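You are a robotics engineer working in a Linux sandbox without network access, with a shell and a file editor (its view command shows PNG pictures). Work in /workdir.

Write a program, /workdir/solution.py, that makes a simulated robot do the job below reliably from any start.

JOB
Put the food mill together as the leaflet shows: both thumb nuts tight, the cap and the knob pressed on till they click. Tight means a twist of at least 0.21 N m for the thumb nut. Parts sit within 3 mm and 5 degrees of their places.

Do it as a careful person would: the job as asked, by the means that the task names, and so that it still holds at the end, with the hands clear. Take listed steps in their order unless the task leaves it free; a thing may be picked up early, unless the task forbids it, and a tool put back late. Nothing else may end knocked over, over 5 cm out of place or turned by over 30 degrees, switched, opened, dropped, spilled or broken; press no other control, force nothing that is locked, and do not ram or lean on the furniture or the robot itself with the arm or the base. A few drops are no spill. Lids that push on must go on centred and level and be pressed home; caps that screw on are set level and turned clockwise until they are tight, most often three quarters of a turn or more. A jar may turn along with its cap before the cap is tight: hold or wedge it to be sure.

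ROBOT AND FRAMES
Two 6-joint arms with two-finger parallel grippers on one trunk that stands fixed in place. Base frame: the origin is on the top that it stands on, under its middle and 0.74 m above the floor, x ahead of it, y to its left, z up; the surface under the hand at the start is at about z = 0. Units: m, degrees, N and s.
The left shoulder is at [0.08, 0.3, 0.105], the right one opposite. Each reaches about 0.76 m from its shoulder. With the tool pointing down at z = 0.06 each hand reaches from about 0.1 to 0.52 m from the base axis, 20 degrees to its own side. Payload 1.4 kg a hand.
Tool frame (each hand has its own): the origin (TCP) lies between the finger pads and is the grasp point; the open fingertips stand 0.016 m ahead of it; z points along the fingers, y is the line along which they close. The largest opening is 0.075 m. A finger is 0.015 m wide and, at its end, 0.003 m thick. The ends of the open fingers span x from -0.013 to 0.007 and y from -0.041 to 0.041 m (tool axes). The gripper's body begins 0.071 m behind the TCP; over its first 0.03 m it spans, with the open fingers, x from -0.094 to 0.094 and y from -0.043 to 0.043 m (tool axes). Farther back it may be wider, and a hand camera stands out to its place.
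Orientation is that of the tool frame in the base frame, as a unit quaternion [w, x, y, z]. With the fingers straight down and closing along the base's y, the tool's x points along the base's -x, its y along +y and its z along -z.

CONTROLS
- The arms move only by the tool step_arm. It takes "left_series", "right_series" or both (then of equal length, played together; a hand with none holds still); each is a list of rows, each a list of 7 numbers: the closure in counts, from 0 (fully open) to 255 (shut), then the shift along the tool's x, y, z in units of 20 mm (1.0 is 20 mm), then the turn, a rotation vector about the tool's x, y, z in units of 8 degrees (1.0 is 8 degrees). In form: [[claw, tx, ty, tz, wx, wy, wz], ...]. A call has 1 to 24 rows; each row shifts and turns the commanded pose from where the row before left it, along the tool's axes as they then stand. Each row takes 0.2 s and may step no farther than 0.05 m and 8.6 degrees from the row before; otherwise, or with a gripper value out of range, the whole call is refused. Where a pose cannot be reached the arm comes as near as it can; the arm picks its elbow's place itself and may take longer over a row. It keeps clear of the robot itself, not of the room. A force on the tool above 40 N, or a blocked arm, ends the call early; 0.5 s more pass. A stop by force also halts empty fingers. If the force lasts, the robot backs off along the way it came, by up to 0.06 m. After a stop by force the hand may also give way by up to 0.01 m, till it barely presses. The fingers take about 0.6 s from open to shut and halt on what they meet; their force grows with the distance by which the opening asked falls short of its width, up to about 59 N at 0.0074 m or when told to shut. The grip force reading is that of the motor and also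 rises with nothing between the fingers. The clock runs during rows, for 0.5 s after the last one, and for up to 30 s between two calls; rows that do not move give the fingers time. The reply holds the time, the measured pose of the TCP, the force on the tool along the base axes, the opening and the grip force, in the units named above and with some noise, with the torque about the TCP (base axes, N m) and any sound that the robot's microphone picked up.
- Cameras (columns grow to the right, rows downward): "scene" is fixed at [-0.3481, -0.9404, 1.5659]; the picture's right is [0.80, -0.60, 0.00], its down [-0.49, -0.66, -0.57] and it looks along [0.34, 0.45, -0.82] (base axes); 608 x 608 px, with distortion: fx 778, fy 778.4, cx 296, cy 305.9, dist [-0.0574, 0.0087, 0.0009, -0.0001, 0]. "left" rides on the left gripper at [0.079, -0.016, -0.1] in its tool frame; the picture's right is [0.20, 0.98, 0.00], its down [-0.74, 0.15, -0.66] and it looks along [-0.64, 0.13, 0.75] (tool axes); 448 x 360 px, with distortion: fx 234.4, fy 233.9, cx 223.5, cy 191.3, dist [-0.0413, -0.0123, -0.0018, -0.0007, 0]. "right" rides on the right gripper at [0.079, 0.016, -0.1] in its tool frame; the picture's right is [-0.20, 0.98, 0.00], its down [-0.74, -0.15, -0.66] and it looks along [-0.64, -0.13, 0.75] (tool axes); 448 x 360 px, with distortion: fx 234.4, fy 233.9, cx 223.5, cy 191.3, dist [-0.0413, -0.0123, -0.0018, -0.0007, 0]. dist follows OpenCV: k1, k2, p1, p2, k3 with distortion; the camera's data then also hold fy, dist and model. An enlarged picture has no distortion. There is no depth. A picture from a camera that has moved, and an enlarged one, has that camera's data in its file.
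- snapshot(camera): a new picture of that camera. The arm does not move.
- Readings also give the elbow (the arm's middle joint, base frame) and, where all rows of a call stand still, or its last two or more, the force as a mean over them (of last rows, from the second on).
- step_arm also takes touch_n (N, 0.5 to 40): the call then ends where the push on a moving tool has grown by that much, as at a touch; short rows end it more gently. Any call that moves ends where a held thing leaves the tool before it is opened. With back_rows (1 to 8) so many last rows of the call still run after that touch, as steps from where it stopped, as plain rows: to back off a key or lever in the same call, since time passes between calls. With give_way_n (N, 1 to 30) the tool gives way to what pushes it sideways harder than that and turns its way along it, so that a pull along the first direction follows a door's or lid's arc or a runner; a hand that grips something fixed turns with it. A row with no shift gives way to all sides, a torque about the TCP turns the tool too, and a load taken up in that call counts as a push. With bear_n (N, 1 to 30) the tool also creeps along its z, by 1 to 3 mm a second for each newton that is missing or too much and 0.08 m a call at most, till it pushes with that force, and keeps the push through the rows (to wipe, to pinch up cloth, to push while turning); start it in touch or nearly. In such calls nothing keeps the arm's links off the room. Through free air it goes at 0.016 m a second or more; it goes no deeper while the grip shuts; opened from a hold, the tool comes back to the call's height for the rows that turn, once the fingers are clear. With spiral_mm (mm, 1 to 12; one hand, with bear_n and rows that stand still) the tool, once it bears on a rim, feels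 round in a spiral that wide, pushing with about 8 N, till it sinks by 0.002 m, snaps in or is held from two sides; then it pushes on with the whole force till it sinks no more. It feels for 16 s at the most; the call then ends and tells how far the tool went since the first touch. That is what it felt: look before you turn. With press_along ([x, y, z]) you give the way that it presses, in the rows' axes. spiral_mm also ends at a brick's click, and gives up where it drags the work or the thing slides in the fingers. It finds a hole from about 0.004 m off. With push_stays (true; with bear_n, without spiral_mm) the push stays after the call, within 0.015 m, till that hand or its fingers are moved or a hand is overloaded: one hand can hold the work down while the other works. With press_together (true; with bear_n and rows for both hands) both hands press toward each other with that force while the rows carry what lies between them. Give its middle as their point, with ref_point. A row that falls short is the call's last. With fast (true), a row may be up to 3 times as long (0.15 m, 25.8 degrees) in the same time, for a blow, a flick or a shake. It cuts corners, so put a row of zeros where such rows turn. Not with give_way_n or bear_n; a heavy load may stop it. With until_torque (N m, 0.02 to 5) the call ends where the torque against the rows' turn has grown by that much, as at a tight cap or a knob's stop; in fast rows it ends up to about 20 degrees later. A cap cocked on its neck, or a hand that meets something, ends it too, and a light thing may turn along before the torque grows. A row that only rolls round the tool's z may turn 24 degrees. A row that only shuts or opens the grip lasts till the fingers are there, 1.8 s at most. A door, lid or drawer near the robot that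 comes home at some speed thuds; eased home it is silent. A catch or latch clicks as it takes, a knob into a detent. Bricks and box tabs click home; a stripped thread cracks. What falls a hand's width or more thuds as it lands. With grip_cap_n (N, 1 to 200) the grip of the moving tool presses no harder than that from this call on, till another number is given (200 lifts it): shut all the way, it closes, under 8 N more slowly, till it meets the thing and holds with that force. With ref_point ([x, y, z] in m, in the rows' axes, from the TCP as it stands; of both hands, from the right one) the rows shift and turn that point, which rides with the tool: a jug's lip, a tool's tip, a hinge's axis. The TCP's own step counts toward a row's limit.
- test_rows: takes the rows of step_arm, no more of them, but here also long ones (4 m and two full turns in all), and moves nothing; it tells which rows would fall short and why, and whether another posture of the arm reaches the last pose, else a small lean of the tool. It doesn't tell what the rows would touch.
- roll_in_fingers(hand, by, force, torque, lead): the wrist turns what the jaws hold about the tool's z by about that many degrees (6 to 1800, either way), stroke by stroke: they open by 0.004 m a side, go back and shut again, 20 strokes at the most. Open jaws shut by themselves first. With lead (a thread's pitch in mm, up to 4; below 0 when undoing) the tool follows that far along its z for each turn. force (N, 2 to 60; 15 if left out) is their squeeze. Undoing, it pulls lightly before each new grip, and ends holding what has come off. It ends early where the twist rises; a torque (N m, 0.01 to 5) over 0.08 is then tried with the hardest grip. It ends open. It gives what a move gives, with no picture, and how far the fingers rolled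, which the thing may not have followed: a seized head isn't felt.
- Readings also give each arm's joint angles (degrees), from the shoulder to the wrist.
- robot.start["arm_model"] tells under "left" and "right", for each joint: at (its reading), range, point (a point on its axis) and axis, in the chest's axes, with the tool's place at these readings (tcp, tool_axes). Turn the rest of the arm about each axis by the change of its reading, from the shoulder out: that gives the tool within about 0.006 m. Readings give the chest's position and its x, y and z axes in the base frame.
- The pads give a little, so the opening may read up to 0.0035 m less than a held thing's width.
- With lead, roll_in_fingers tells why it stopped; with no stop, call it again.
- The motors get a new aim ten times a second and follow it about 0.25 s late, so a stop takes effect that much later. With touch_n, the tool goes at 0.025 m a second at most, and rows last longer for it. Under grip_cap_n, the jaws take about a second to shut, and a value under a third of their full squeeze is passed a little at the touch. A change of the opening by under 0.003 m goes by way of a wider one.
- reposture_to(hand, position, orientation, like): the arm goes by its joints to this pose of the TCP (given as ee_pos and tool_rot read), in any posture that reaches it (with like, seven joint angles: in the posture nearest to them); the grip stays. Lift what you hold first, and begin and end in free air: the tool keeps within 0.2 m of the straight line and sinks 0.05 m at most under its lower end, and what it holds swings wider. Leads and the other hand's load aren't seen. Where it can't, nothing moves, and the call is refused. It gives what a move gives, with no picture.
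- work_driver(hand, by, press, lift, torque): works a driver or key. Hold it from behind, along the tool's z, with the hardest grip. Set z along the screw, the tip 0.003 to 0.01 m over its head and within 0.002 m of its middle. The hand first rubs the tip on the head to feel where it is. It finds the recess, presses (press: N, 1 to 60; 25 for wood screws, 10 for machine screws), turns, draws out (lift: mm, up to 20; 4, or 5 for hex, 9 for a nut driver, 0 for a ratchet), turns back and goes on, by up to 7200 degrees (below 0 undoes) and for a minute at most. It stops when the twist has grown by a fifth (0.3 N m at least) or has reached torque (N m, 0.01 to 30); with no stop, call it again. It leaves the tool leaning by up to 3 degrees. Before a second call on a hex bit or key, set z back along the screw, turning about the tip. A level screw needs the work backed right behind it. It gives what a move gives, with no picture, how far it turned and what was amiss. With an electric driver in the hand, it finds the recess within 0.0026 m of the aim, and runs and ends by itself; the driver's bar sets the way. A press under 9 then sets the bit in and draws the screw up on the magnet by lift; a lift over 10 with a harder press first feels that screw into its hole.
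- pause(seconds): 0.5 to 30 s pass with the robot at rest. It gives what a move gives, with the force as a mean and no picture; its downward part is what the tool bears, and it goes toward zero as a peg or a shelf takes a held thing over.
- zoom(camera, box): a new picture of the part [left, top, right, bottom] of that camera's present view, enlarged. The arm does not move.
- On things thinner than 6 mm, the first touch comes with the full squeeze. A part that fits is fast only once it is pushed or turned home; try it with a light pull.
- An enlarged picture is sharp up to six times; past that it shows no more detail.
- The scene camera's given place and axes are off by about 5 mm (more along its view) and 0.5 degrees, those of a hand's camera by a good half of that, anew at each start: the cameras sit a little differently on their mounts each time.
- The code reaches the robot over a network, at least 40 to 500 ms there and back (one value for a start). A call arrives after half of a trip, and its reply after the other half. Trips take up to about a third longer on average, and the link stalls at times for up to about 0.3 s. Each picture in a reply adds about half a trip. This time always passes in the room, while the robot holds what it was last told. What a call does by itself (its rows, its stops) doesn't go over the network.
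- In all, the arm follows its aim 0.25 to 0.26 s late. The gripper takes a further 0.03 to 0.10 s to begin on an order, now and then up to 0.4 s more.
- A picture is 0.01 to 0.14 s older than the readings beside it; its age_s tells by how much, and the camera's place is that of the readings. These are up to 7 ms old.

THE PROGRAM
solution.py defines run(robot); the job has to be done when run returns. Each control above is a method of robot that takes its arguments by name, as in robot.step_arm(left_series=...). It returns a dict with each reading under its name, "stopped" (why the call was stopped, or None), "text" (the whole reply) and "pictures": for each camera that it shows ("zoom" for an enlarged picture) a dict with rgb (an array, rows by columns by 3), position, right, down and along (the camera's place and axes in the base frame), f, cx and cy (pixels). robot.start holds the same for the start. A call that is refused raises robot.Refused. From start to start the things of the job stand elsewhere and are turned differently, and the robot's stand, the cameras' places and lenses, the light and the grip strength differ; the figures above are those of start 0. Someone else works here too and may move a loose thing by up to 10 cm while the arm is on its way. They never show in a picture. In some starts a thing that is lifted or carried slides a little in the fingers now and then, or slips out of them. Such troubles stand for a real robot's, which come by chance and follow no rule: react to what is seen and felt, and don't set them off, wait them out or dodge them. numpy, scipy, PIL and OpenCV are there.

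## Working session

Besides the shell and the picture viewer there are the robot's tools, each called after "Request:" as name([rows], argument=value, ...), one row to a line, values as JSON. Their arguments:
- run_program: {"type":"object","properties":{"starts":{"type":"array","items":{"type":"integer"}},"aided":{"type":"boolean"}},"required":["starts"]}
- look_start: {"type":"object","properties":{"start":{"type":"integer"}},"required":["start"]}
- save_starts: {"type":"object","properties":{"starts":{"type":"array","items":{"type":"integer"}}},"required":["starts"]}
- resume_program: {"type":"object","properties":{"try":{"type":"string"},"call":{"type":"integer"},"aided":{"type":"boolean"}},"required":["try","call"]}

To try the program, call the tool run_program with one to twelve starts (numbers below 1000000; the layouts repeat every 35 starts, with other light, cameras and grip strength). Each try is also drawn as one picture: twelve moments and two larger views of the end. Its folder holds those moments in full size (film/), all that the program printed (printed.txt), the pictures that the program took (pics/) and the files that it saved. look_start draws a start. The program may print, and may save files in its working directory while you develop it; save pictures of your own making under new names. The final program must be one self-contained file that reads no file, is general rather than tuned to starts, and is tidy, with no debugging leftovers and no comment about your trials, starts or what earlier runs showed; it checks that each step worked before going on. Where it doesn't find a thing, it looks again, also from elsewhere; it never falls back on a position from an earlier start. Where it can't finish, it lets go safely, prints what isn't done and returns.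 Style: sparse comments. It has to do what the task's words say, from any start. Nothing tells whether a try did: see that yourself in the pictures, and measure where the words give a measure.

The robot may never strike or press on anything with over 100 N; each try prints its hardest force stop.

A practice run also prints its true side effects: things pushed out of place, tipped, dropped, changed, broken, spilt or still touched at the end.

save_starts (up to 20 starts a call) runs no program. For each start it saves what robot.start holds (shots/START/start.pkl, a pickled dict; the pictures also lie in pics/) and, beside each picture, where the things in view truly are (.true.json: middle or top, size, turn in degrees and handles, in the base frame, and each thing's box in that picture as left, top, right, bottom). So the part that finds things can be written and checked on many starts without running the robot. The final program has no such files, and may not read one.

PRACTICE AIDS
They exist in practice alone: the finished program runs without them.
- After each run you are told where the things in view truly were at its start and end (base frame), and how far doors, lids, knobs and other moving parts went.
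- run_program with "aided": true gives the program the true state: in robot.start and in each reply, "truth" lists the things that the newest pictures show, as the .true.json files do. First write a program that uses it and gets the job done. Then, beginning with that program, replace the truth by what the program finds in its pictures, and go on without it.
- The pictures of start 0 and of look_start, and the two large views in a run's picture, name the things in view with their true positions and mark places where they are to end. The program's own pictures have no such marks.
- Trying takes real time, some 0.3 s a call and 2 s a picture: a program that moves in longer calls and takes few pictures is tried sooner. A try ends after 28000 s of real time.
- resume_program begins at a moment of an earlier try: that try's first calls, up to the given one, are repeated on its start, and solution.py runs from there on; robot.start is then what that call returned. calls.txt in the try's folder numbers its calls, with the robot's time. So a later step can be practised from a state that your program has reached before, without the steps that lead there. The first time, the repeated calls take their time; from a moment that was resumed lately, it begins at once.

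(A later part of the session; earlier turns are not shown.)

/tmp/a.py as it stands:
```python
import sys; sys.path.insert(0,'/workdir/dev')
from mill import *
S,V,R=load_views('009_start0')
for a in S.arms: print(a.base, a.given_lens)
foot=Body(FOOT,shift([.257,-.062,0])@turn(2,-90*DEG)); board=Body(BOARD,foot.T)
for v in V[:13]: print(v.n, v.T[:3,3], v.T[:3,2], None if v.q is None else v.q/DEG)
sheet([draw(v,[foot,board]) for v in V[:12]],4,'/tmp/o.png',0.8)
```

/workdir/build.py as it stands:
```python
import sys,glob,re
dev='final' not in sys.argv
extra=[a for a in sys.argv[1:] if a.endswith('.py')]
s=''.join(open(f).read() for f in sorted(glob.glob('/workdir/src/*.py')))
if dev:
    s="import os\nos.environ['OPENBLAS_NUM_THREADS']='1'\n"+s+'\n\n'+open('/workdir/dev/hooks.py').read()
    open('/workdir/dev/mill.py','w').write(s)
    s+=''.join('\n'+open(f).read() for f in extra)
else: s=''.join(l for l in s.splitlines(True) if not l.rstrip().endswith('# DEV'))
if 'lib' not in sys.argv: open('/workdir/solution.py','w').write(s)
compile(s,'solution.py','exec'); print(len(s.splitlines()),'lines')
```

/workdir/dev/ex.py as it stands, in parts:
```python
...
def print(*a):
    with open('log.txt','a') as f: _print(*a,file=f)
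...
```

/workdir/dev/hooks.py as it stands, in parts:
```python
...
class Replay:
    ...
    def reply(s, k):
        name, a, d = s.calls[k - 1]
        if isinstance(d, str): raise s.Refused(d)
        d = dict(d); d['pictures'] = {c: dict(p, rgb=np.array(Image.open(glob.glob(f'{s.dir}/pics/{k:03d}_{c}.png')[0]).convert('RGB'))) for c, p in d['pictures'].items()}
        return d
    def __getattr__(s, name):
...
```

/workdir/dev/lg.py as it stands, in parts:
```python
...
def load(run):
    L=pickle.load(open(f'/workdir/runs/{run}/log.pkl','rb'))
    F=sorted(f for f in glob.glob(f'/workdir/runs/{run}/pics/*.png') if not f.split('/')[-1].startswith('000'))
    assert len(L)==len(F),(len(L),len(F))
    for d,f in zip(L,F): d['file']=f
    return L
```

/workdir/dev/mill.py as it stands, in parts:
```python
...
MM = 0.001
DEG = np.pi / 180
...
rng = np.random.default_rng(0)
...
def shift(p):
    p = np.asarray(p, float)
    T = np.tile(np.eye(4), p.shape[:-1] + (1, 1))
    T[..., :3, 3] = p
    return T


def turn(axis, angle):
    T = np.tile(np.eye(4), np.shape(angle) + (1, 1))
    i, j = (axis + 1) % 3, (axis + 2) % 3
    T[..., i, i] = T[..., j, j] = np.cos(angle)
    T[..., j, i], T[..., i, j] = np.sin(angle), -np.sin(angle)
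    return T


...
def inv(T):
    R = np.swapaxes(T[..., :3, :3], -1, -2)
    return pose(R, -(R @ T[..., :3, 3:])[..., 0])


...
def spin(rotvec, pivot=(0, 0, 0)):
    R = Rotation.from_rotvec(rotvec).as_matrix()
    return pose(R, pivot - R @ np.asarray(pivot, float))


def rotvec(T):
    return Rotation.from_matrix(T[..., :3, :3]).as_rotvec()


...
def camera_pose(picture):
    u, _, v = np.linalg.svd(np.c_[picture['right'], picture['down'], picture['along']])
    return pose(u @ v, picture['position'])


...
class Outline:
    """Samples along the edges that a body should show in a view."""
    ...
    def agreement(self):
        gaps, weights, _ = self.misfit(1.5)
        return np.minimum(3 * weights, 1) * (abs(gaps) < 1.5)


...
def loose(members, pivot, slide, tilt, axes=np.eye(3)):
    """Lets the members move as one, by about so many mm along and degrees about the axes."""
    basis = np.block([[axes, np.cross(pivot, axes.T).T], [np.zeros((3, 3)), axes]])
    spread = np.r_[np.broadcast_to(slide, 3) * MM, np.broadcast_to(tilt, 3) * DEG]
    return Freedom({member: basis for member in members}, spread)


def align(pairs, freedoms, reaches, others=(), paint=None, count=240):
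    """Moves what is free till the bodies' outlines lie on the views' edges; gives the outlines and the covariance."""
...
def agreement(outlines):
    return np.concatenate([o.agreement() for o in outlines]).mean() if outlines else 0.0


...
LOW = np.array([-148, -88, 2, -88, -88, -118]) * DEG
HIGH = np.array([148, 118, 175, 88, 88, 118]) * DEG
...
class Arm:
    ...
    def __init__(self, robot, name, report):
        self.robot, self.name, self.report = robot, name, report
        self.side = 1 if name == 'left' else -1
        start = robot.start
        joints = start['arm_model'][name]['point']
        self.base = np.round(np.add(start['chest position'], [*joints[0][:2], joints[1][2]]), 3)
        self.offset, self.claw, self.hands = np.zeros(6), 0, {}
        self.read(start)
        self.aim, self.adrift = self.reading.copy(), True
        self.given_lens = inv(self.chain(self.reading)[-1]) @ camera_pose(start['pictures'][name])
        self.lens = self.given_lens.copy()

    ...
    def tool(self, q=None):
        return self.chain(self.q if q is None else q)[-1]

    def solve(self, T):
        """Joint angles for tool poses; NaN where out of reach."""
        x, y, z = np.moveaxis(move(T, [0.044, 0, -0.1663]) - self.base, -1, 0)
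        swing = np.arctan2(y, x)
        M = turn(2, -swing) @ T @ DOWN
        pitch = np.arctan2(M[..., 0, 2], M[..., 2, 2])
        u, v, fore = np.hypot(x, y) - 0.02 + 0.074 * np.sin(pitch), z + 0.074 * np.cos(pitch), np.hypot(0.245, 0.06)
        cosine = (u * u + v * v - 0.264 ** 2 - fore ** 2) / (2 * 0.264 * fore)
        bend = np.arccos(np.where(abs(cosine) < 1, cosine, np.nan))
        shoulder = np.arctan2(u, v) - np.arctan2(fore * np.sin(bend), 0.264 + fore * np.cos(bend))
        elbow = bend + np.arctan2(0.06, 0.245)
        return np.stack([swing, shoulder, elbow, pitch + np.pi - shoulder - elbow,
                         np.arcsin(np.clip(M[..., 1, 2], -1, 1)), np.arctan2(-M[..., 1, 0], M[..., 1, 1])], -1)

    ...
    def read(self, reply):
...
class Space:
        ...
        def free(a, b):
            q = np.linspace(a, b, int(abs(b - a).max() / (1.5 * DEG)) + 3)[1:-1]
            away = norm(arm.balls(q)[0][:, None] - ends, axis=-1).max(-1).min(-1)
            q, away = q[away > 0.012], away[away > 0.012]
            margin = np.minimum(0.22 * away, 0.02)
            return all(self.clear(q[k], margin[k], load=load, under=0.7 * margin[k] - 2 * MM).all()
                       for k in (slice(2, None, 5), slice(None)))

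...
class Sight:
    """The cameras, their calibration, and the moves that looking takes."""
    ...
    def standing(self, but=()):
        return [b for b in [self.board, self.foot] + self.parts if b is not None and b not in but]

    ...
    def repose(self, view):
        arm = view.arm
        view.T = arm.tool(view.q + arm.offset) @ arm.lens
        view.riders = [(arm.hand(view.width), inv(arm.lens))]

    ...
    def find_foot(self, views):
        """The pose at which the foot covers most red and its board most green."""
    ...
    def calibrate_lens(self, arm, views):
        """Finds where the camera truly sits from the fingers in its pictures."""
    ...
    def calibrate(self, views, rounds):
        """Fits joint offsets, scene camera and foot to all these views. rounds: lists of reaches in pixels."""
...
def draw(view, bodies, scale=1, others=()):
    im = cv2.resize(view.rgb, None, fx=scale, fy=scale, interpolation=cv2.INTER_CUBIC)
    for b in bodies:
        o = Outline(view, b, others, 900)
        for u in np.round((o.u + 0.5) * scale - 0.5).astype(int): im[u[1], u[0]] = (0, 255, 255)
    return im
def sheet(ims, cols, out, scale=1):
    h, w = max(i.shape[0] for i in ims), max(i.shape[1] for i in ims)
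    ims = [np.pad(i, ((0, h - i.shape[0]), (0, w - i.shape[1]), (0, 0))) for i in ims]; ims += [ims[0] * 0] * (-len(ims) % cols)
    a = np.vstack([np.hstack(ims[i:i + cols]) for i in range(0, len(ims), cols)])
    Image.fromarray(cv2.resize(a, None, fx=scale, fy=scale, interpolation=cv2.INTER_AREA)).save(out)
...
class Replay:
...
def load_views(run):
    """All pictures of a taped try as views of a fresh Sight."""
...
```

```bash
cd /workdir && python3 - <<'E'
s=open('dev/hooks.py').read()
s=s.replace("""        d = dict(d); d['pictures'] = {c: dict(p, rgb=np.array(Image.open(glob.glob(f'{s.dir}/pics/{k:03d}_{c}.png')[0]).convert('RGB'))) for c, p in d['pictures'].items()}
""","""        files = [f for f in sorted(glob.glob(f'{s.dir}/pics/*.png'), key=lambda f: int(f.split('/')[-1].split('_')[0])) if '/000_' not in f]
        n = sum(len(c[2]['pictures']) for c in s.calls[:k - 1] if not isinstance(c[2], str))
        d = dict(d); d['pictures'] = {c: dict(p, rgb=np.array(Image.open(files[n]).convert('RGB'))) for c, p in d['pictures'].items()}
""")
open('dev/hooks.py','w').write(s)
E
python3 build.py lib; python3 /tmp/a.py
```

```text
1042 lines
[0.06  0.3   0.105] [[ 0.203 -0.74  -0.641  0.078]
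 [ 0.979  0.153  0.133 -0.017]
 [-0.001 -0.655  0.756 -0.101]
 [ 0.     0.     0.     1.   ]]
[ 0.06  -0.3    0.105] [[-0.203 -0.739 -0.642  0.078]
 [ 0.979 -0.153 -0.133  0.017]
 [-0.    -0.656  0.755 -0.1  ]
 [ 0.     0.     0.     1.   ]]
9 [0.134 0.281 0.257] [-0.029  0.866 -0.499] [ 64.29  -44.704 117.357  83.457   1.65  -28.523]
11 [-0.008  0.286  0.226] [ 0.533  0.751 -0.391] [ 86.74  -55.922 123.015  87.31    8.733  47.081]
13 [0.082 0.228 0.256] [ 0.731  0.452 -0.511] [  5.776 -44.325 117.899  83.288   2.645 -27.16 ]
15 [0.016 0.352 0.226] [ 0.919 -0.082 -0.387] [ 26.001 -55.729 122.941  86.828   8.44   46.124]
17 [0.008 0.244 0.255] [ 0.763 -0.404 -0.505] [-55.084 -44.45  117.858  83.062   1.945 -28.113]
19 [0.083 0.365 0.226] [ 0.414 -0.825 -0.384] [-31.306 -55.559 122.969  86.518   8.826  47.075]
23 [ 0.014 -0.295  0.25 ] [ 0.073 -0.886 -0.457] [-95.733 -44.302 117.479  83.958   2.179 -28.549]
25 [ 0.088 -0.214  0.233] [ 0.432 -0.783 -0.446] [-14.171 -56.07  123.208  86.566   7.927  46.053]
27 [ 0.034 -0.336  0.249] [ 0.804 -0.378 -0.459] [-34.684 -44.344 117.739  83.846   2.562 -27.746]
29 [-0.001 -0.234  0.233] [ 0.894 -0.017 -0.447] [ 46.117 -56.168 123.275  86.791   8.1    46.132]
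31 [ 0.08  -0.339  0.249] [ 0.732  0.508 -0.454] [ 25.154 -44.081 117.658  83.422   2.172 -27.388]
33 [-0.028 -0.315  0.234] [ 0.486  0.749 -0.45 ] [101.68  -56.044 123.252  86.368   6.709  44.122]
35 [-0.348 -0.94   1.566] [ 0.338  0.454 -0.824] None
```

View /tmp/o.png

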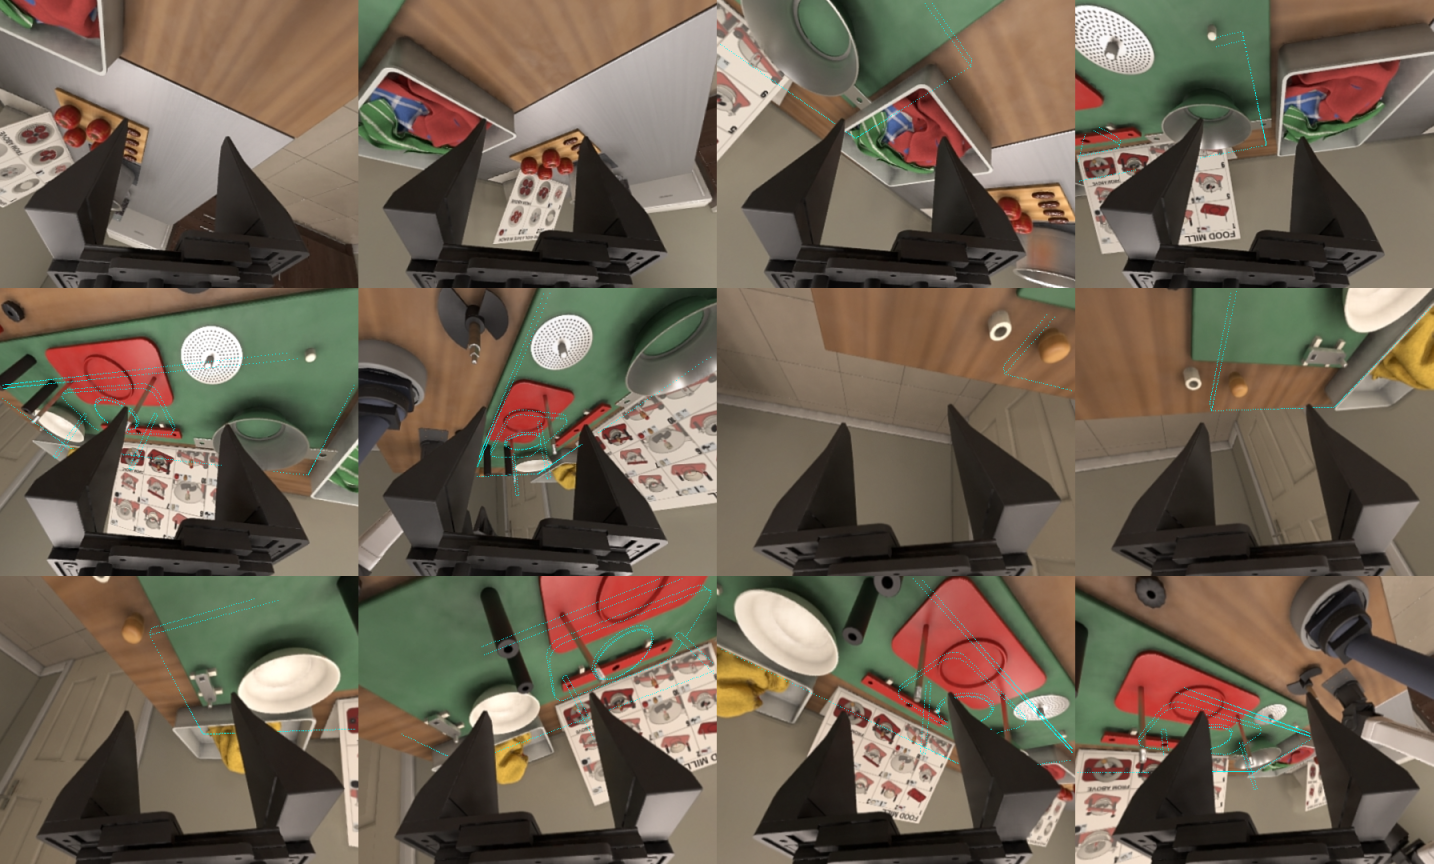

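```bash
cd /workdir && cat > /tmp/b.py <<'E'
import sys; sys.path.insert(0,'/workdir/dev')
from mill import *
R=Replay('009_start0'); S=Sight(R); a=S.arms[0]
for k in (8,9,10,11):
    d=R.calls[k-1][2]; a.read(d)
    print(k,d['left_joint angles'],d['left_ee_pos'],d['left_tool_rot'],a.reading/DEG, a.tool()[:3,3], np.roll(Rotation.from_matrix(a.tool()[:3,:3]).as_quat(),1))
    if d['pictures']:
        p=d['pictures']['left']; print({x:y for x,y in p.items()}); print(inv(a.tool())@camera_pose(p))
print(R.start['pictures']['left'].keys()); print({k:v for k,v in R.start['pictures']['left'].items() if k!='rgb'})
E
python3 /tmp/b.py; cat dev/kin.py | head -40
```

```text
8 [-79.9, -26.1, 0.0, 103.6, 80.0, 82.1, 14.1] [0.1249, 0.4726, 0.2182] [-0.201, 0.706, -0.677, -0.048] [ 79.9 -26.1 103.6  80.    7.9 -14.1] [0.125 0.473 0.218] [-0.2    0.706 -0.677 -0.049]
import numpy as np
from scipy.spatial.transform import Rotation as Rot
D=np.pi/180
SIDE={'left':1.0,'right':-1.0}
LO=np.array([-148,-88,2,-88,-88,-118.])*D
HI=np.array([148,118,175,88,88,118.])*D
FLIP=np.diag([-1.,1,-1])
def rx(a): c,s=np.cos(a),np.sin(a); return np.array([[1,0,0],[0,c,-s],[0,s,c]])
def ry(a): c,s=np.cos(a),np.sin(a); return np.array([[c,0,s],[0,1,0],[-s,0,c]])
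def rz(a): c,s=np.cos(a),np.sin(a); return np.array([[c,-s,0],[s,c,0],[0,0,1]])
def rv(v): return Rot.from_rotvec(v).as_matrix()
def lg(R): return Rot.from_matrix(R).as_rotvec()
def T_(R=None,p=None):
    T=np.eye(4)
    if R is not None: T[:3,:3]=R
    if p is not None: T[:3,3]=p
    return T
def inv(T): return T_(T[:3,:3].T,-T[:3,:3].T@T[:3,3])
def unit(v): v=np.asarray(v,float); return v/np.linalg.norm(v)
def q_of(h,j):
    s=-SIDE[h]; return np.array([s*j[0],j[1],j[3],j[4],s*(j[5]-90),s*j[6]])*D
def j_of(h,q):
    s=-SIDE[h]; q=np.asarray(q)/D; return [s*q[0],q[1],0,q[2],q[3],s*q[4]+90,s*q[5]]
def chain(h,q):
    p=np.array([0.06,0.3*SIDE[h],0.105]); P=[p]; A=[np.array([0,0,1.])]
    R=rz(q[0]); p=p+R@[0.02,0,0]; P.append(p); A.append(R[:,1])
    R=R@ry(q[1]); p=p+R@[0,0,0.264]; P.append(p); A.append(R[:,1])
    R=R@ry(q[2]-np.pi/2); p=p+R@[0.245,0,0.06]; P.append(p); A.append(R[:,1])
    R=R@ry(q[3]-np.pi/2); p=p+R@[0,0,-0.074]; P.append(p); A.append(-R[:,0])
    R=R@rx(-q[4]); P.append(p); A.append(-R[:,2])
    R=R@rz(-q[5]); p=p+R@[-0.044,0,-0.1663]
    return T_(R@FLIP,p),np.array(P),np.array(A)
def fk(h,q): return chain(h,q)[0]
def ik(h,T):
    R=T[:3,:3]; W=T[:3,3]-R@[0.044,0,0.1663]-[0.06,0.3*SIDE[h],0.105]
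    a1=np.arctan2(W[1],W[0]); M=rz(-a1)@R@FLIP
    a5=np.arcsin(np.clip(M[1,2],-1,1)); pit=np.arctan2(M[0,2],M[2,2]); a6=np.arctan2(-M[1,0],M[1,1])
    u=np.hypot(W[0],W[1])-0.02+0.074*np.sin(pit); v=W[2]+0.074*np.cos(pit)
    L=np.hypot(0.245,0.06); c=(u*u+v*v-0.264**2-L*L)/(2*0.264*L)
    if abs(c)>1: return NoneTraceback (most recent call last):
  File "/tmp/b.py", line 5, in <module>
    d=R.calls[k-1][2]; a.read(d)
                       ~~~~~~^^^
  File "/workdir/dev/mill.py", line 543, in read
    j = reply[name + '_joint angles']
        ~~~~~^^^^^^^^^^^^^^^^^^^^^^^^
KeyError: 'left_joint angles'
```

```bash
cd /workdir && sed -i 's/move(T, \[0.044, 0, -0.1663\])/move(T, [-0.044, 0, -0.1663])/' src/40_arm.py && python3 build.py lib && cat > /tmp/a.py <<'E'
import sys; sys.path.insert(0,'/workdir/dev')
from mill import *
for s in sys.argv[1:]:
    S,V,R=load_views('009_start'+s); print('==',s)
    q=rng.uniform(LOW,HIGH,(1000,6)); a=S.arms[0]
    for a in S.arms: S.calibrate_lens(a,[v for v in V[:12] if v.arm is a])
    W=V[:13]
    if S.find_foot(W):
        S.calibrate(W,[(40, 28), (20, 14), (7, 4)])
        if len(V)>13:
            for v in V[13:]:
                if v.arm: S.repose(v)
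            print(S.calibrate(V,[(24, 14), (7, 5), (4, 3)]))
        sheet([draw(v,[S.foot,S.board]) for v in V],6,f'/tmp/o{s}.png',0.6)
E
python3 /tmp/a.py 1 3 7 8 13 15 18 19 2>&1 | grep -v "cal (20\|cal (24\|cal (7, 5"
```

```text
1042 lines
== 1
lens left [ 0.233 -1.511  0.778] 0.654
lens right [2.526 1.193 1.66 ] 0.557
foot 1.139 [0.248 0.04 ] [ -0.  -0. -90.]
cal (40, 28) [-2.111  0.131 -1.681 -0.644 -2.202  0.167] [-1.123 -1.251  0.179  1.897 -0.586 -1.875] [ 0.258  0.035 -0.   ] -91.562 0.461
cal (7, 4) [-2.743  0.256 -1.01  -1.341 -2.763 -0.275] [-0.059  0.215 -1.167  2.498  0.154 -0.64 ] [ 0.258  0.035 -0.   ] -91.660 0.742
== 3
lens left [ 0.415 -1.175  0.461] 0.652
lens right [-0.521  4.058 -0.411] 0.445
foot 1.149 [ 0.256 -0.248] [ -0.  -0. -90.]
cal (40, 28) [-0.034  3.256 -3.382  0.212  0.869  2.225] [-0.1   -0.134 -2.547  1.401  2.502  1.544] [ 0.261 -0.268 -0.   ] -91.396 0.377
cal (7, 4) [ 0.746  1.315 -0.129 -1.848  1.25   3.299] [ 0.637 -0.665 -1.322  0.469  2.498  1.508] [ 0.261 -0.265 -0.   ] -90.727 0.623
== 7
lens left [ 1.023 -0.358 -0.487] 0.686
lens right [-1.67  -0.123  2.299] 0.546
foot 1.068 [ 0.256 -0.24 ] [ -0.  -0. -90.]
cal (40, 28) [-2.895 -0.773 -1.025  0.439  0.597 -2.292] [-0.895  0.01   0.503  4.27   2.705 -0.251] [ 0.239 -0.271 -0.   ] -91.340 0.415
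cal (7, 4) [-2.958 -0.169 -0.153 -1.108  0.445 -1.709] [-1.526 -0.028  0.732  4.105  2.361 -0.361] [ 0.24  -0.271 -0.   ] -91.797 0.645
cal (4, 3) [-2.258  0.113  0.02  -1.697  0.608 -0.334] [-2.175  0.264  0.287  4.267  2.422 -0.503] [ 0.241 -0.274  0.001] -92.428 0.681
0.7495451827058017
== 8
lens left [3.268 1.566 1.903] 0.458
lens right [0.541 1.406 4.021] 0.567
foot 1.194 [ 0.264 -0.272] [ -0.  -0. -90.]
cal (40, 28) [ 0.583  0.191 -0.496  1.477 -0.222  0.944] [-2.167 -0.002 -0.454  2.738 -0.793  1.742] [ 0.248 -0.266 -0.   ] -91.826 0.414
cal (7, 4) [ 1.44   1.211 -1.145  1.528  0.08   2.061] [-1.636  0.172  0.015  2.141 -0.36   2.293] [ 0.25  -0.266 -0.   ] -91.916 0.644
cal (4, 3) [ 0.038 -0.559  1.862  0.177  0.474 -0.988] [-0.952  0.081  0.165  1.953 -0.486  1.651] [ 0.25  -0.263 -0.   ] -90.701 0.607
0.6967073123401735
== 13
lens left [-4.286 -0.889 -2.391] 0.376
lens right [-2.155  1.316  1.482] 0.427
foot 1.167 [0.264 0.   ] [ -0.  -0. -90.]
cal (40, 28) [-0.254  0.494  0.738 -2.321  1.715  4.09 ] [-1.355  0.307  0.16   2.315 -1.193 -2.34 ] [ 0.251 -0.016  0.   ] -91.271 0.504
cal (7, 4) [-0.972  0.116  1.391 -2.918  1.201  3.487] [-0.669  0.125  0.578  1.884 -0.614 -1.78 ] [ 0.253 -0.017  0.   ] -91.410 0.713
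cal (4, 3) [-0.787  1.279  0.026 -1.891  1.259  3.492] [-1.873  0.998 -0.23   2.282 -1.263 -2.645] [ 0.254 -0.017  0.001] -91.547 0.638
0.6527903830117688
== 15
lens left [0.967 0.245 2.898] 0.658
lens right [ 1.476 -0.389  1.354] 0.666
foot 1.220 [ 0.256 -0.264] [ -0.  -0. -90.]
cal (40, 28) [-0.003  1.503 -2.421  1.858  0.867 -3.701] [-1.913  0.569 -0.975  2.603 -0.193 -0.585] [ 0.249 -0.267 -0.   ] -91.729 0.472
cal (7, 4) [ 1.01   0.487 -0.544  0.687  1.623 -2.581] [-1.216  0.332 -0.309  2.07  -0.037 -0.467] [ 0.25  -0.265 -0.   ] -91.281 0.677
cal (4, 3) [ 0.192 -0.113  0.262  0.979  1.793 -4.23 ] [-0.346 -0.078 -0.078  1.806  0.203 -0.327] [ 0.25  -0.264 -0.   ] -90.615 0.653
0.7227988231161435
== 18
lens left [-1.792  1.942  0.539] 0.659
lens right [-0.03   2.405  2.374] 0.648
foot 1.200 [ 0.256 -0.064] [ -0.  -0. -90.]
cal (40, 28) [-0.72  -0.834 -0.201  2.498 -3.66  -1.153] [ 0.775 -0.258 -0.859  1.338 -0.121 -1.506] [ 0.249 -0.06  -0.   ] -88.974 0.496
cal (7, 4) [-1.439  0.013 -0.143  2.027 -4.133 -1.98 ] [ 1.056 -0.465 -0.091  0.575  0.049 -1.212] [ 0.251 -0.06  -0.   ] -89.149 0.777
cal (4, 3) [-0.653  0.619 -1.033  2.347 -3.836 -1.264] [ 0.826  0.322 -0.76   0.665 -0.105 -1.374] [ 0.253 -0.059  0.001] -89.192 0.706
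0.7371480806814437
== 19
lens left [ 0.455 -1.287  1.827] 0.656
lens right [ 2.231 -1.693 -0.667] 0.648
foot 1.147 [ 0.264 -0.264] [ -0.  -0. -95.]
cal (40, 28) [-2.211  1.973 -0.747 -0.744 -2.078  3.018] [-3.746 -1.135 -0.311  2.269 -2.146  1.275] [ 0.252 -0.268 -0.   ] -93.251 0.375
cal (7, 4) [-0.973  2.001 -0.468 -0.996 -1.532  4.82 ] [-2.676 -0.17  -0.245  1.943 -1.843  1.531] [ 0.252 -0.266 -0.   ] -92.594 0.624
cal (4, 3) [-0.901  0.535  0.183 -0.221 -1.775  5.705] [-1.052 -0.223  0.027  1.562 -1.723  1.605] [ 0.251 -0.261 -0.001] -91.063 0.646
0.7366969300851473
```

View /tmp/o7.png

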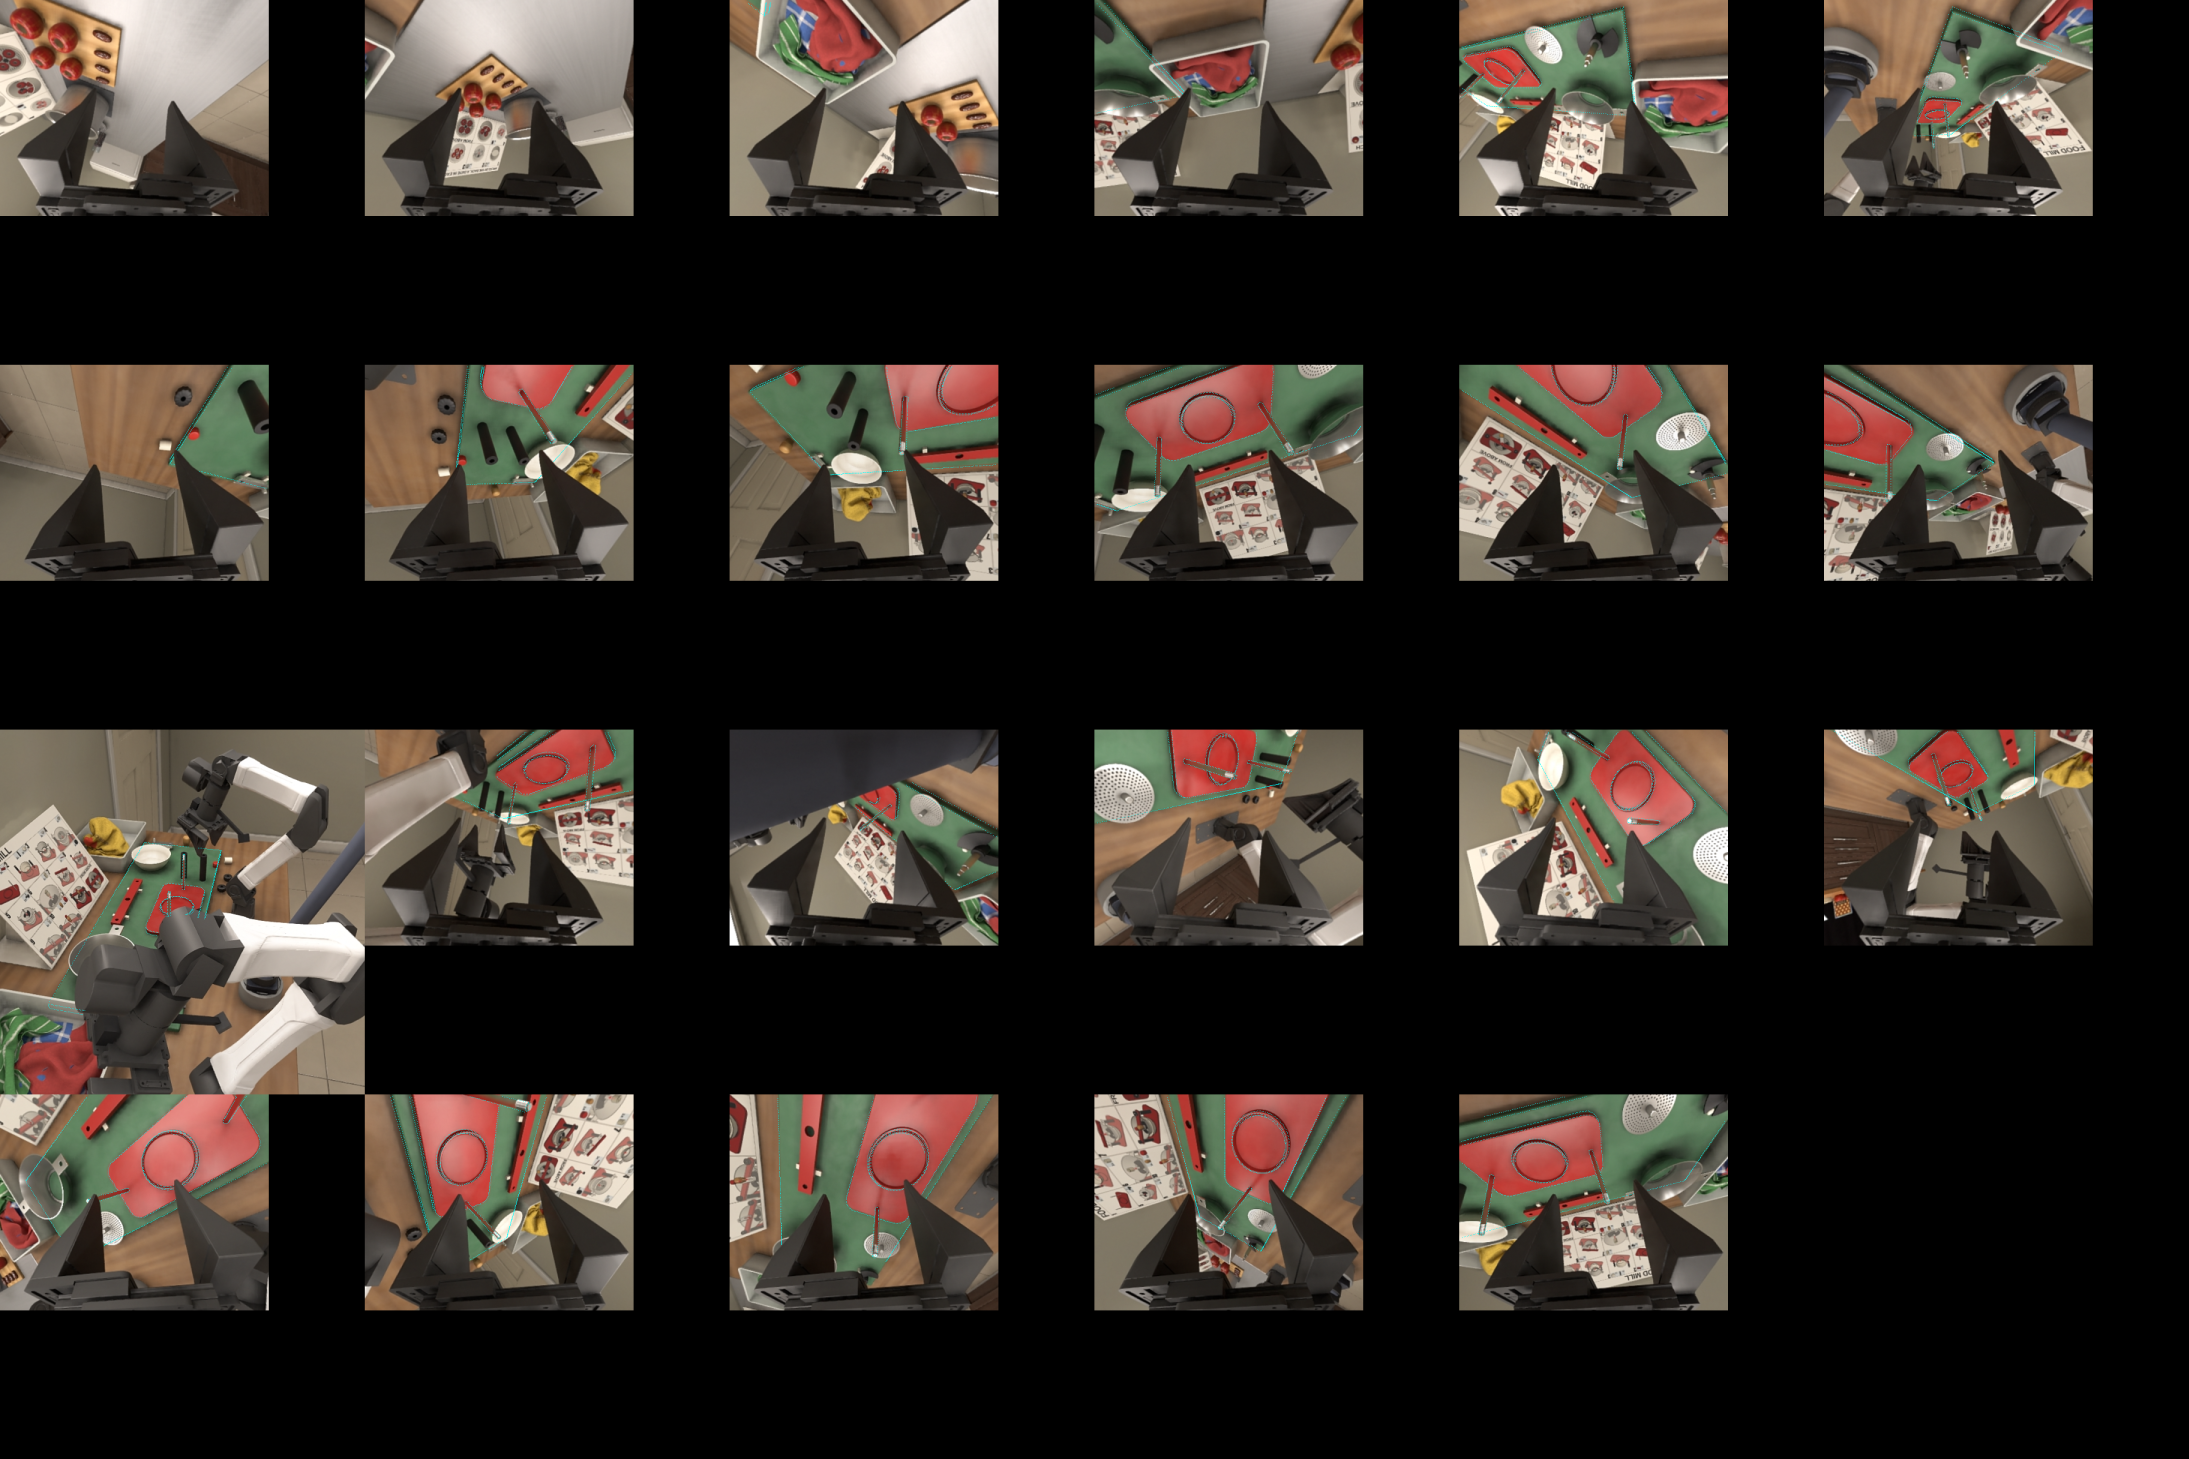

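```bash
cd /workdir && cat > /tmp/c.py <<'E'
import sys; sys.path.insert(0,'/workdir/dev')
import mill; from mill import *
mill.log=lambda *a:None
Y0={7:-.262,8:-.262,13:-.012,15:-.262,18:-.062,19:-.262}
out={}
for s,y0 in Y0.items():
    S,V,R=load_views(f'009_start{s}')
    for a in S.arms: S.calibrate_lens(a,[v for v in V[:12] if v.arm is a])
    S.find_foot(V[:13]); S.calibrate(V[:13],[(40, 28), (20, 14), (7, 4)])
    for v in V[13:]:
        if v.arm: S.repose(v)
    S.calibrate(V,[(24, 14), (7, 5), (4, 3)])
    true=shift([.257,y0,0])@turn(2,-90*DEG); G=true@inv(S.foot.T)
    rec=[]
    for v in V:
        if not v.arm: continue
        if len(Outline(v,S.foot))<100: continue
        f=loose([v],v.T[:3,3],10,2)
        o,C=align([(v,S.foot),(v,S.board)],[f],(6,4,3,3),S.standing(),count=400)
        rec.append((v.arm.name,v.q,G@v.T,C,agreement(o),v.arm.lens,v.arm.given_lens))
    out[s]=rec; print(s,R.start['chest position'],R.start['chest axes'],len(rec))
pickle.dump(out,open('/tmp/free.pkl','wb'))
E
python3 /tmp/c.py; cat > /tmp/d.py <<'E'
import sys; sys.path.insert(0,'/workdir/dev')
from mill import *
from scipy.optimize import least_squares
out=pickle.load(open('/tmp/free.pkl','rb')); S=Sight(Replay('009_start7'))
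for s,rec in out.items():
  for a in S.arms:
    r=[x for x in rec if x[0]==a.name and x[4]>0.45]
    for mode in ('j','jl','jlb'):
        def res(x):
            e=[]
            for _,q,T,C,ag,L,Lg in r:
                M=shift(x[12:15]*('b' in mode))@a.tool(q+x[:6])@L@shift(x[6:9]*('l' in mode))@spin(x[9:12]*('l' in mode))
                d=np.r_[T[:3,3]-M[:3,3],rotvec(T@inv(M))]
                e.append(np.r_[d[:3]/MM,d[3:]/DEG*4])
            return np.r_[np.ravel(e),x[6:9]/MM/10,x[9:12]/DEG,x[12:]/MM/20,x[:6]/DEG/10]
        f=least_squares(res,np.zeros(15),loss='soft_l1'); e=f.fun[:6*len(r)].reshape(-1,6)
        print(s,a.name[0],len(r),mode.ljust(3),'rms',np.round([np.sqrt((e[:,:3]**2).mean()),np.sqrt((e[:,3:]**2).mean())/4],2),'off',np.round(f.x[:6]/DEG,1),'lens',np.round(f.x[6:9]/MM,1),np.round(f.x[9:12]/DEG,1),'base',np.round(f.x[12:]/MM,1))
E
python3 /tmp/d.py
```

```text
7 [-0.0001, 0.0001, 0.105] [[1.0, 0.0, 0.0], [0.0, 1.0, 0.0], [0.0, 0.0, 1.0]] 16
8 [-0.0, -0.0001, 0.1049] [[1.0, 0.0, 0.0], [0.0, 1.0, 0.0], [0.0, 0.0, 1.0]] 17
13 [0.0, -0.0001, 0.105] [[1.0, 0.0, 0.0], [0.0, 1.0, 0.0], [0.0, 0.0, 1.0]] 16
15 [0.0001, 0.0001, 0.105] [[1.0, 0.0, 0.0], [0.0, 1.0, 0.0], [0.0, 0.0, 1.0]] 17
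18 [-0.0001, -0.0, 0.1049] [[1.0, 0.0, 0.0], [0.0, 1.0, 0.0], [0.0, 0.0, 1.0]] 15
19 [-0.0002, -0.0, 0.105] [[1.0, 0.0, 0.0], [0.0, 1.0, 0.0], [0.0, 0.0, 1.0]] 17
7 l 6 j   rms [4.6  0.52] off [-1.1 -1.2  0.9 -1.3 -0.3 -1.2] lens [0. 0. 0.] [0. 0. 0.] base [0. 0. 0.]
7 l 6 jl  rms [4.14 0.52] off [-1.4 -1.   2.2 -2.9 -0.4 -1.3] lens [-1.7  5.2 -5.2] [0.3 0.1 0.1] base [0. 0. 0.]
7 l 6 jlb rms [2.94 0.44] off [-0.3  0.5 -0.6 -1.6  0.2 -0.4] lens [-0.2  1.9 -1.6] [0.3 0.1 0.1] base [-9.4  4.2 -1.7]
7 r 10 j   rms [6.01 0.39] off [-0.6  2.9 -0.   1.6  2.3 -1.3] lens [0. 0. 0.] [0. 0. 0.] base [0. 0. 0.]
7 r 10 jl  rms [5.52 0.36] off [ 0.1  3.  -4.5  6.   2.5 -0.6] lens [ -2.  -11.2  16.1] [0.1 0.  0.1] base [0. 0. 0.]
7 r 10 jlb rms [1.1  0.36] off [ 0.2  0.7 -1.6  5.4  2.6 -0.5] lens [-0.7  1.5 -0.2] [0.1 0.1 0.1] base [ 15.7   5.  -10. ]
8 l 7 j   rms [3.92 0.53] off [ 0.5 -0.4  0.9  1.3  0.2 -0.3] lens [0. 0. 0.] [0. 0. 0.] base [0. 0. 0.]
8 l 7 jl  rms [3.7  0.48] off [ 0.7 -0.4  0.9  1.3  0.4 -0.2] lens [-0.1  1.6  1.4] [0.1 0.3 0.2] base [0. 0. 0.]
8 l 7 jlb rms [3.3  0.46] off [ 0.5 -1.2  0.8  2.3  0.3 -0.3] lens [-0.2  5.2 -3.4] [0.1 0.3 0.3] base [ 4.1 -7.6 -6.7]
8 r 10 j   rms [2.69 0.53] off [-1.   1.  -0.2  1.1 -0.6  0.9] lens [0. 0. 0.] [0. 0. 0.] base [0. 0. 0.]
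8 r 10 jl  rms [2.4  0.46] off [-0.4  0.7 -1.1  2.2 -0.3  1.5] lens [-0.8 -1.2  5.3] [0.3 0.  0.1] base [0. 0. 0.]
8 r 10 jlb rms [1.81 0.45] off [ 0.2  0.6 -1.4  2.9 -0.1  2.1] lens [0.2 0.9 2.4] [0.2 0.  0.1] base [ 4.7 -1.7 -5. ]
13 l 8 j   rms [5.58 0.67] off [-0.9  0.5  1.4 -2.8  0.   2.2] lens [0. 0. 0.] [0. 0. 0.] base [0. 0. 0.]
13 l 8 jl  rms [4.53 0.42] off [-0.8  1.2  0.8 -2.2  0.1  2.3] lens [-0.8 -4.6 -4.5] [-0.9 -0.3 -0.2] base [0. 0. 0.]
13 l 8 jlb rms [4.07 0.43] off [-0.4  1.6 -0.9 -1.1  0.3  2.6] lens [-0.5 -5.1 -3.7] [-0.8 -0.3 -0.2] base [-2.1 -0.6 -5. ]
13 r 8 j   rms [5.25 0.71] off [-0.9  1.9 -0.6  1.3 -1.  -3.4] lens [0. 0. 0.] [0. 0. 0.] base [0. 0. 0.]
13 r 8 jl  rms [3.98 0.7 ] off [-1.   1.6 -3.3  4.3 -0.9 -3.5] lens [-0.8 -6.4 11.8] [0.3 0.1 0.1] base [0. 0. 0.]
13 r 8 jlb rms [3.17 0.72] off [-0.2  0.9 -2.2  4.  -0.7 -2.8] lens [ 0.5 -2.1  4.2] [0.3 0.1 0. ] base [ 8.3  2.1 -4.2]
15 l 7 j   rms [2.18 0.41] off [ 0.5 -0.7  0.8  0.7  1.2 -4. ] lens [0. 0. 0.] [0. 0. 0.] base [0. 0. 0.]
15 l 7 jl  rms [1.38 0.43] off [ 0.3 -0.8  1.3  0.3  1.1 -4. ] lens [-0.7  3.3  1. ] [0.1 0.1 0. ] base [0. 0. 0.]
15 l 7 jlb rms [0.82 0.39] off [ 0.8 -0.7  1.   0.6  1.4 -3.6] lens [ 0.1  4.7 -0.9] [0.1 0.1 0. ] base [-3.2 -2.5 -2.1]
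15 r 10 j   rms [2.19 0.4 ] off [-0.   0.8 -0.5  1.   0.2 -0.5] lens [0. 0. 0.] [0. 0. 0.] base [0. 0. 0.]
15 r 10 jl  rms [2.08 0.36] off [ 0.   0.5 -1.6  2.1  0.3 -0.5] lens [ 0.4 -2.3  4.9] [ 0.4 -0.  -0. ] base [0. 0. 0.]
15 r 10 jlb rms [1.57 0.36] off [ 0.2  0.4 -2.   2.7  0.4 -0.3] lens [ 0.7 -0.2  1.9] [0.4 0.  0. ] base [ 3.7 -0.5 -5.2]
18 l 7 j   rms [3.83 0.4 ] off [-0.3  0.7 -0.2  1.1 -3.8  0.1] lens [0. 0. 0.] [0. 0. 0.] base [0. 0. 0.]
18 l 7 jl  rms [3.52 0.42] off [-0.6  0.5 -1.1  2.1 -4.  -0.1] lens [ 2.3 -1.4  4.5] [ 0.3  0.  -0.1] base [0. 0. 0.]
18 l 7 jlb rms [1.71 0.44] off [-0.9 -0.  -2.6  4.  -4.1 -0.4] lens [-0.   3.5 -6.5] [ 0.3 -0.  -0. ] base [  9.9  -9.4 -16.2]
18 r 8 j   rms [1.97 0.41] off [ 0.2  0.1 -0.3  0.3  0.3 -1.4] lens [0. 0. 0.] [0. 0. 0.] base [0. 0. 0.]
18 r 8 jl  rms [1.89 0.42] off [ 0.3 -0.  -0.5  0.5  0.3 -1.2] lens [-0.6 -0.3  1.1] [0.1 0.1 0.1] base [0. 0. 0.]
18 r 8 jlb rms [1.59 0.4 ] off [-0.1  0.4 -2.4  1.9  0.2 -1.6] lens [-0.8  0.9  0.4] [0.2 0.  0. ] base [-0.9  1.7 -8.5]
19 l 7 j   rms [5.15 0.54] off [-0.7  1.1 -0.8  0.1 -2.4  5.8] lens [0. 0. 0.] [0. 0. 0.] base [0. 0. 0.]
19 l 7 jl  rms [4.05 0.61] off [-1.3  0.1 -1.4  1.6 -2.8  5.2] lens [-0.3 -3.9  7.9] [ 0.2 -0.   0. ] base [0. 0. 0.]
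19 l 7 jlb rms [2.66 0.44] off [ 0.5 -0.4  0.5  0.5 -1.7  6.7] lens [ 2.1  4.3 -0.5] [ 0.2 -0.1 -0. ] base [ -7.1 -11.7  -2.5]
19 r 10 j   rms [2.64 0.6 ] off [-1.4  0.2 -0.3  1.  -1.9  0.2] lens [0. 0. 0.] [0. 0. 0.] base [0. 0. 0.]
19 r 10 jl  rms [2.58 0.56] off [-1.6  0.1  0.1  0.4 -2.   0.1] lens [ 0.3  1.  -1.8] [ 0.4 -0.1 -0.1] base [0. 0. 0.]
19 r 10 jlb rms [2.17 0.5 ] off [-0.6  0.5 -1.3  1.6 -1.8  1.1] lens [ 0.8  0.1 -0.6] [ 0.3 -0.  -0. ] base [ 1.5 -3.6 -3.4]
```

```bash
cd /workdir && cat > /tmp/c.py <<'E'
import sys; sys.path.insert(0,'/workdir/dev')
import mill; from mill import *
mill.log=lambda *a:None
s=7;y0=-.262
S,V,R=load_views(f'009_start{s}')
for a in S.arms: S.calibrate_lens(a,[v for v in V[:12] if v.arm is a])
S.find_foot(V[:13]); S.calibrate(V[:13],[(40, 28), (20, 14), (7, 4)])
for v in V[13:]:
    if v.arm: S.repose(v)
S.calibrate(V,[(24, 14), (7, 5), (4, 3)])
true=shift([.257,y0,0])@turn(2,-90*DEG); G=true@inv(S.foot.T)
ims=[]
for v in V:
    if v.arm is not S.arms[1]: continue
    if len(Outline(v,S.foot))<100: continue
    f=loose([v],v.T[:3,3],10,2); T0=v.T
    o,C=align([(v,S.foot),(v,S.board)],[f],(6,4,3,3),S.standing(),count=400)
    print(v.n,np.round(v.q/DEG),f.x[:3]/MM,f.x[3:]/DEG,np.sqrt(np.diag(C)[:3])/MM,round(agreement(o),2))
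    ims.append(draw(v,[S.foot,S.board]))
sheet(ims[:9],3,'/tmp/o.png')
E
python3 /tmp/c.py
```

```text
25 [-49. -38. 111.  81.  -8.  15.] [-1.859 -0.866 -2.269] [ 0.096 -0.31   0.033] [0.311 0.309 0.466] 0.84
27 [-20. -26. 104.  80.   8. -14.] [ 0.175  0.604 -0.782] [ 0.477 -0.302 -0.153] [0.31  0.288 0.408] 0.85
29 [ 10. -38. 112.  81.  -8.  14.] [-0.498  1.787 -2.085] [-0.381 -0.396 -0.366] [0.267 0.374 0.403] 0.73
31 [ 40. -26. 104.  80.   8. -14.] [0.094 1.618 1.861] [-0.245  0.256 -0.29 ] [0.288 0.344 0.531] 0.81
33 [ 68. -38. 112.  79.  -7.  14.] [0.835 0.684 1.009] [-0.701  0.039 -0.329] [0.253 0.516 0.844] 0.79
54 [ 74. -48. 127.  83.  29. -81.] [-1.961  0.706  0.544] [-0.268 -0.227 -0.161] [0.37  0.377 0.274] 0.88
57 [ 42. -58. 124.  77.  22. 106.] [-3.488 -1.393 -3.277] [ 0.244 -0.769  0.149] [0.289 0.28  0.413] 0.81
60 [ 30. -15. 107.  79.   8. -88.] [2.509 2.071 0.266] [-0.108  0.289  0.199] [0.373 0.415 0.195] 0.88
62 [ 12. -58. 126.  74.  -8. -92.] [-2.557  3.102 -0.213] [-0.192 -0.873 -0.069] [0.276 0.289 0.45 ] 0.88
64 [ 46. -35. 110.  79.   5.  42.] [-0.968 -0.26  -1.389] [-0.203 -0.142  0.158] [0.275 0.372 0.402] 0.7
```

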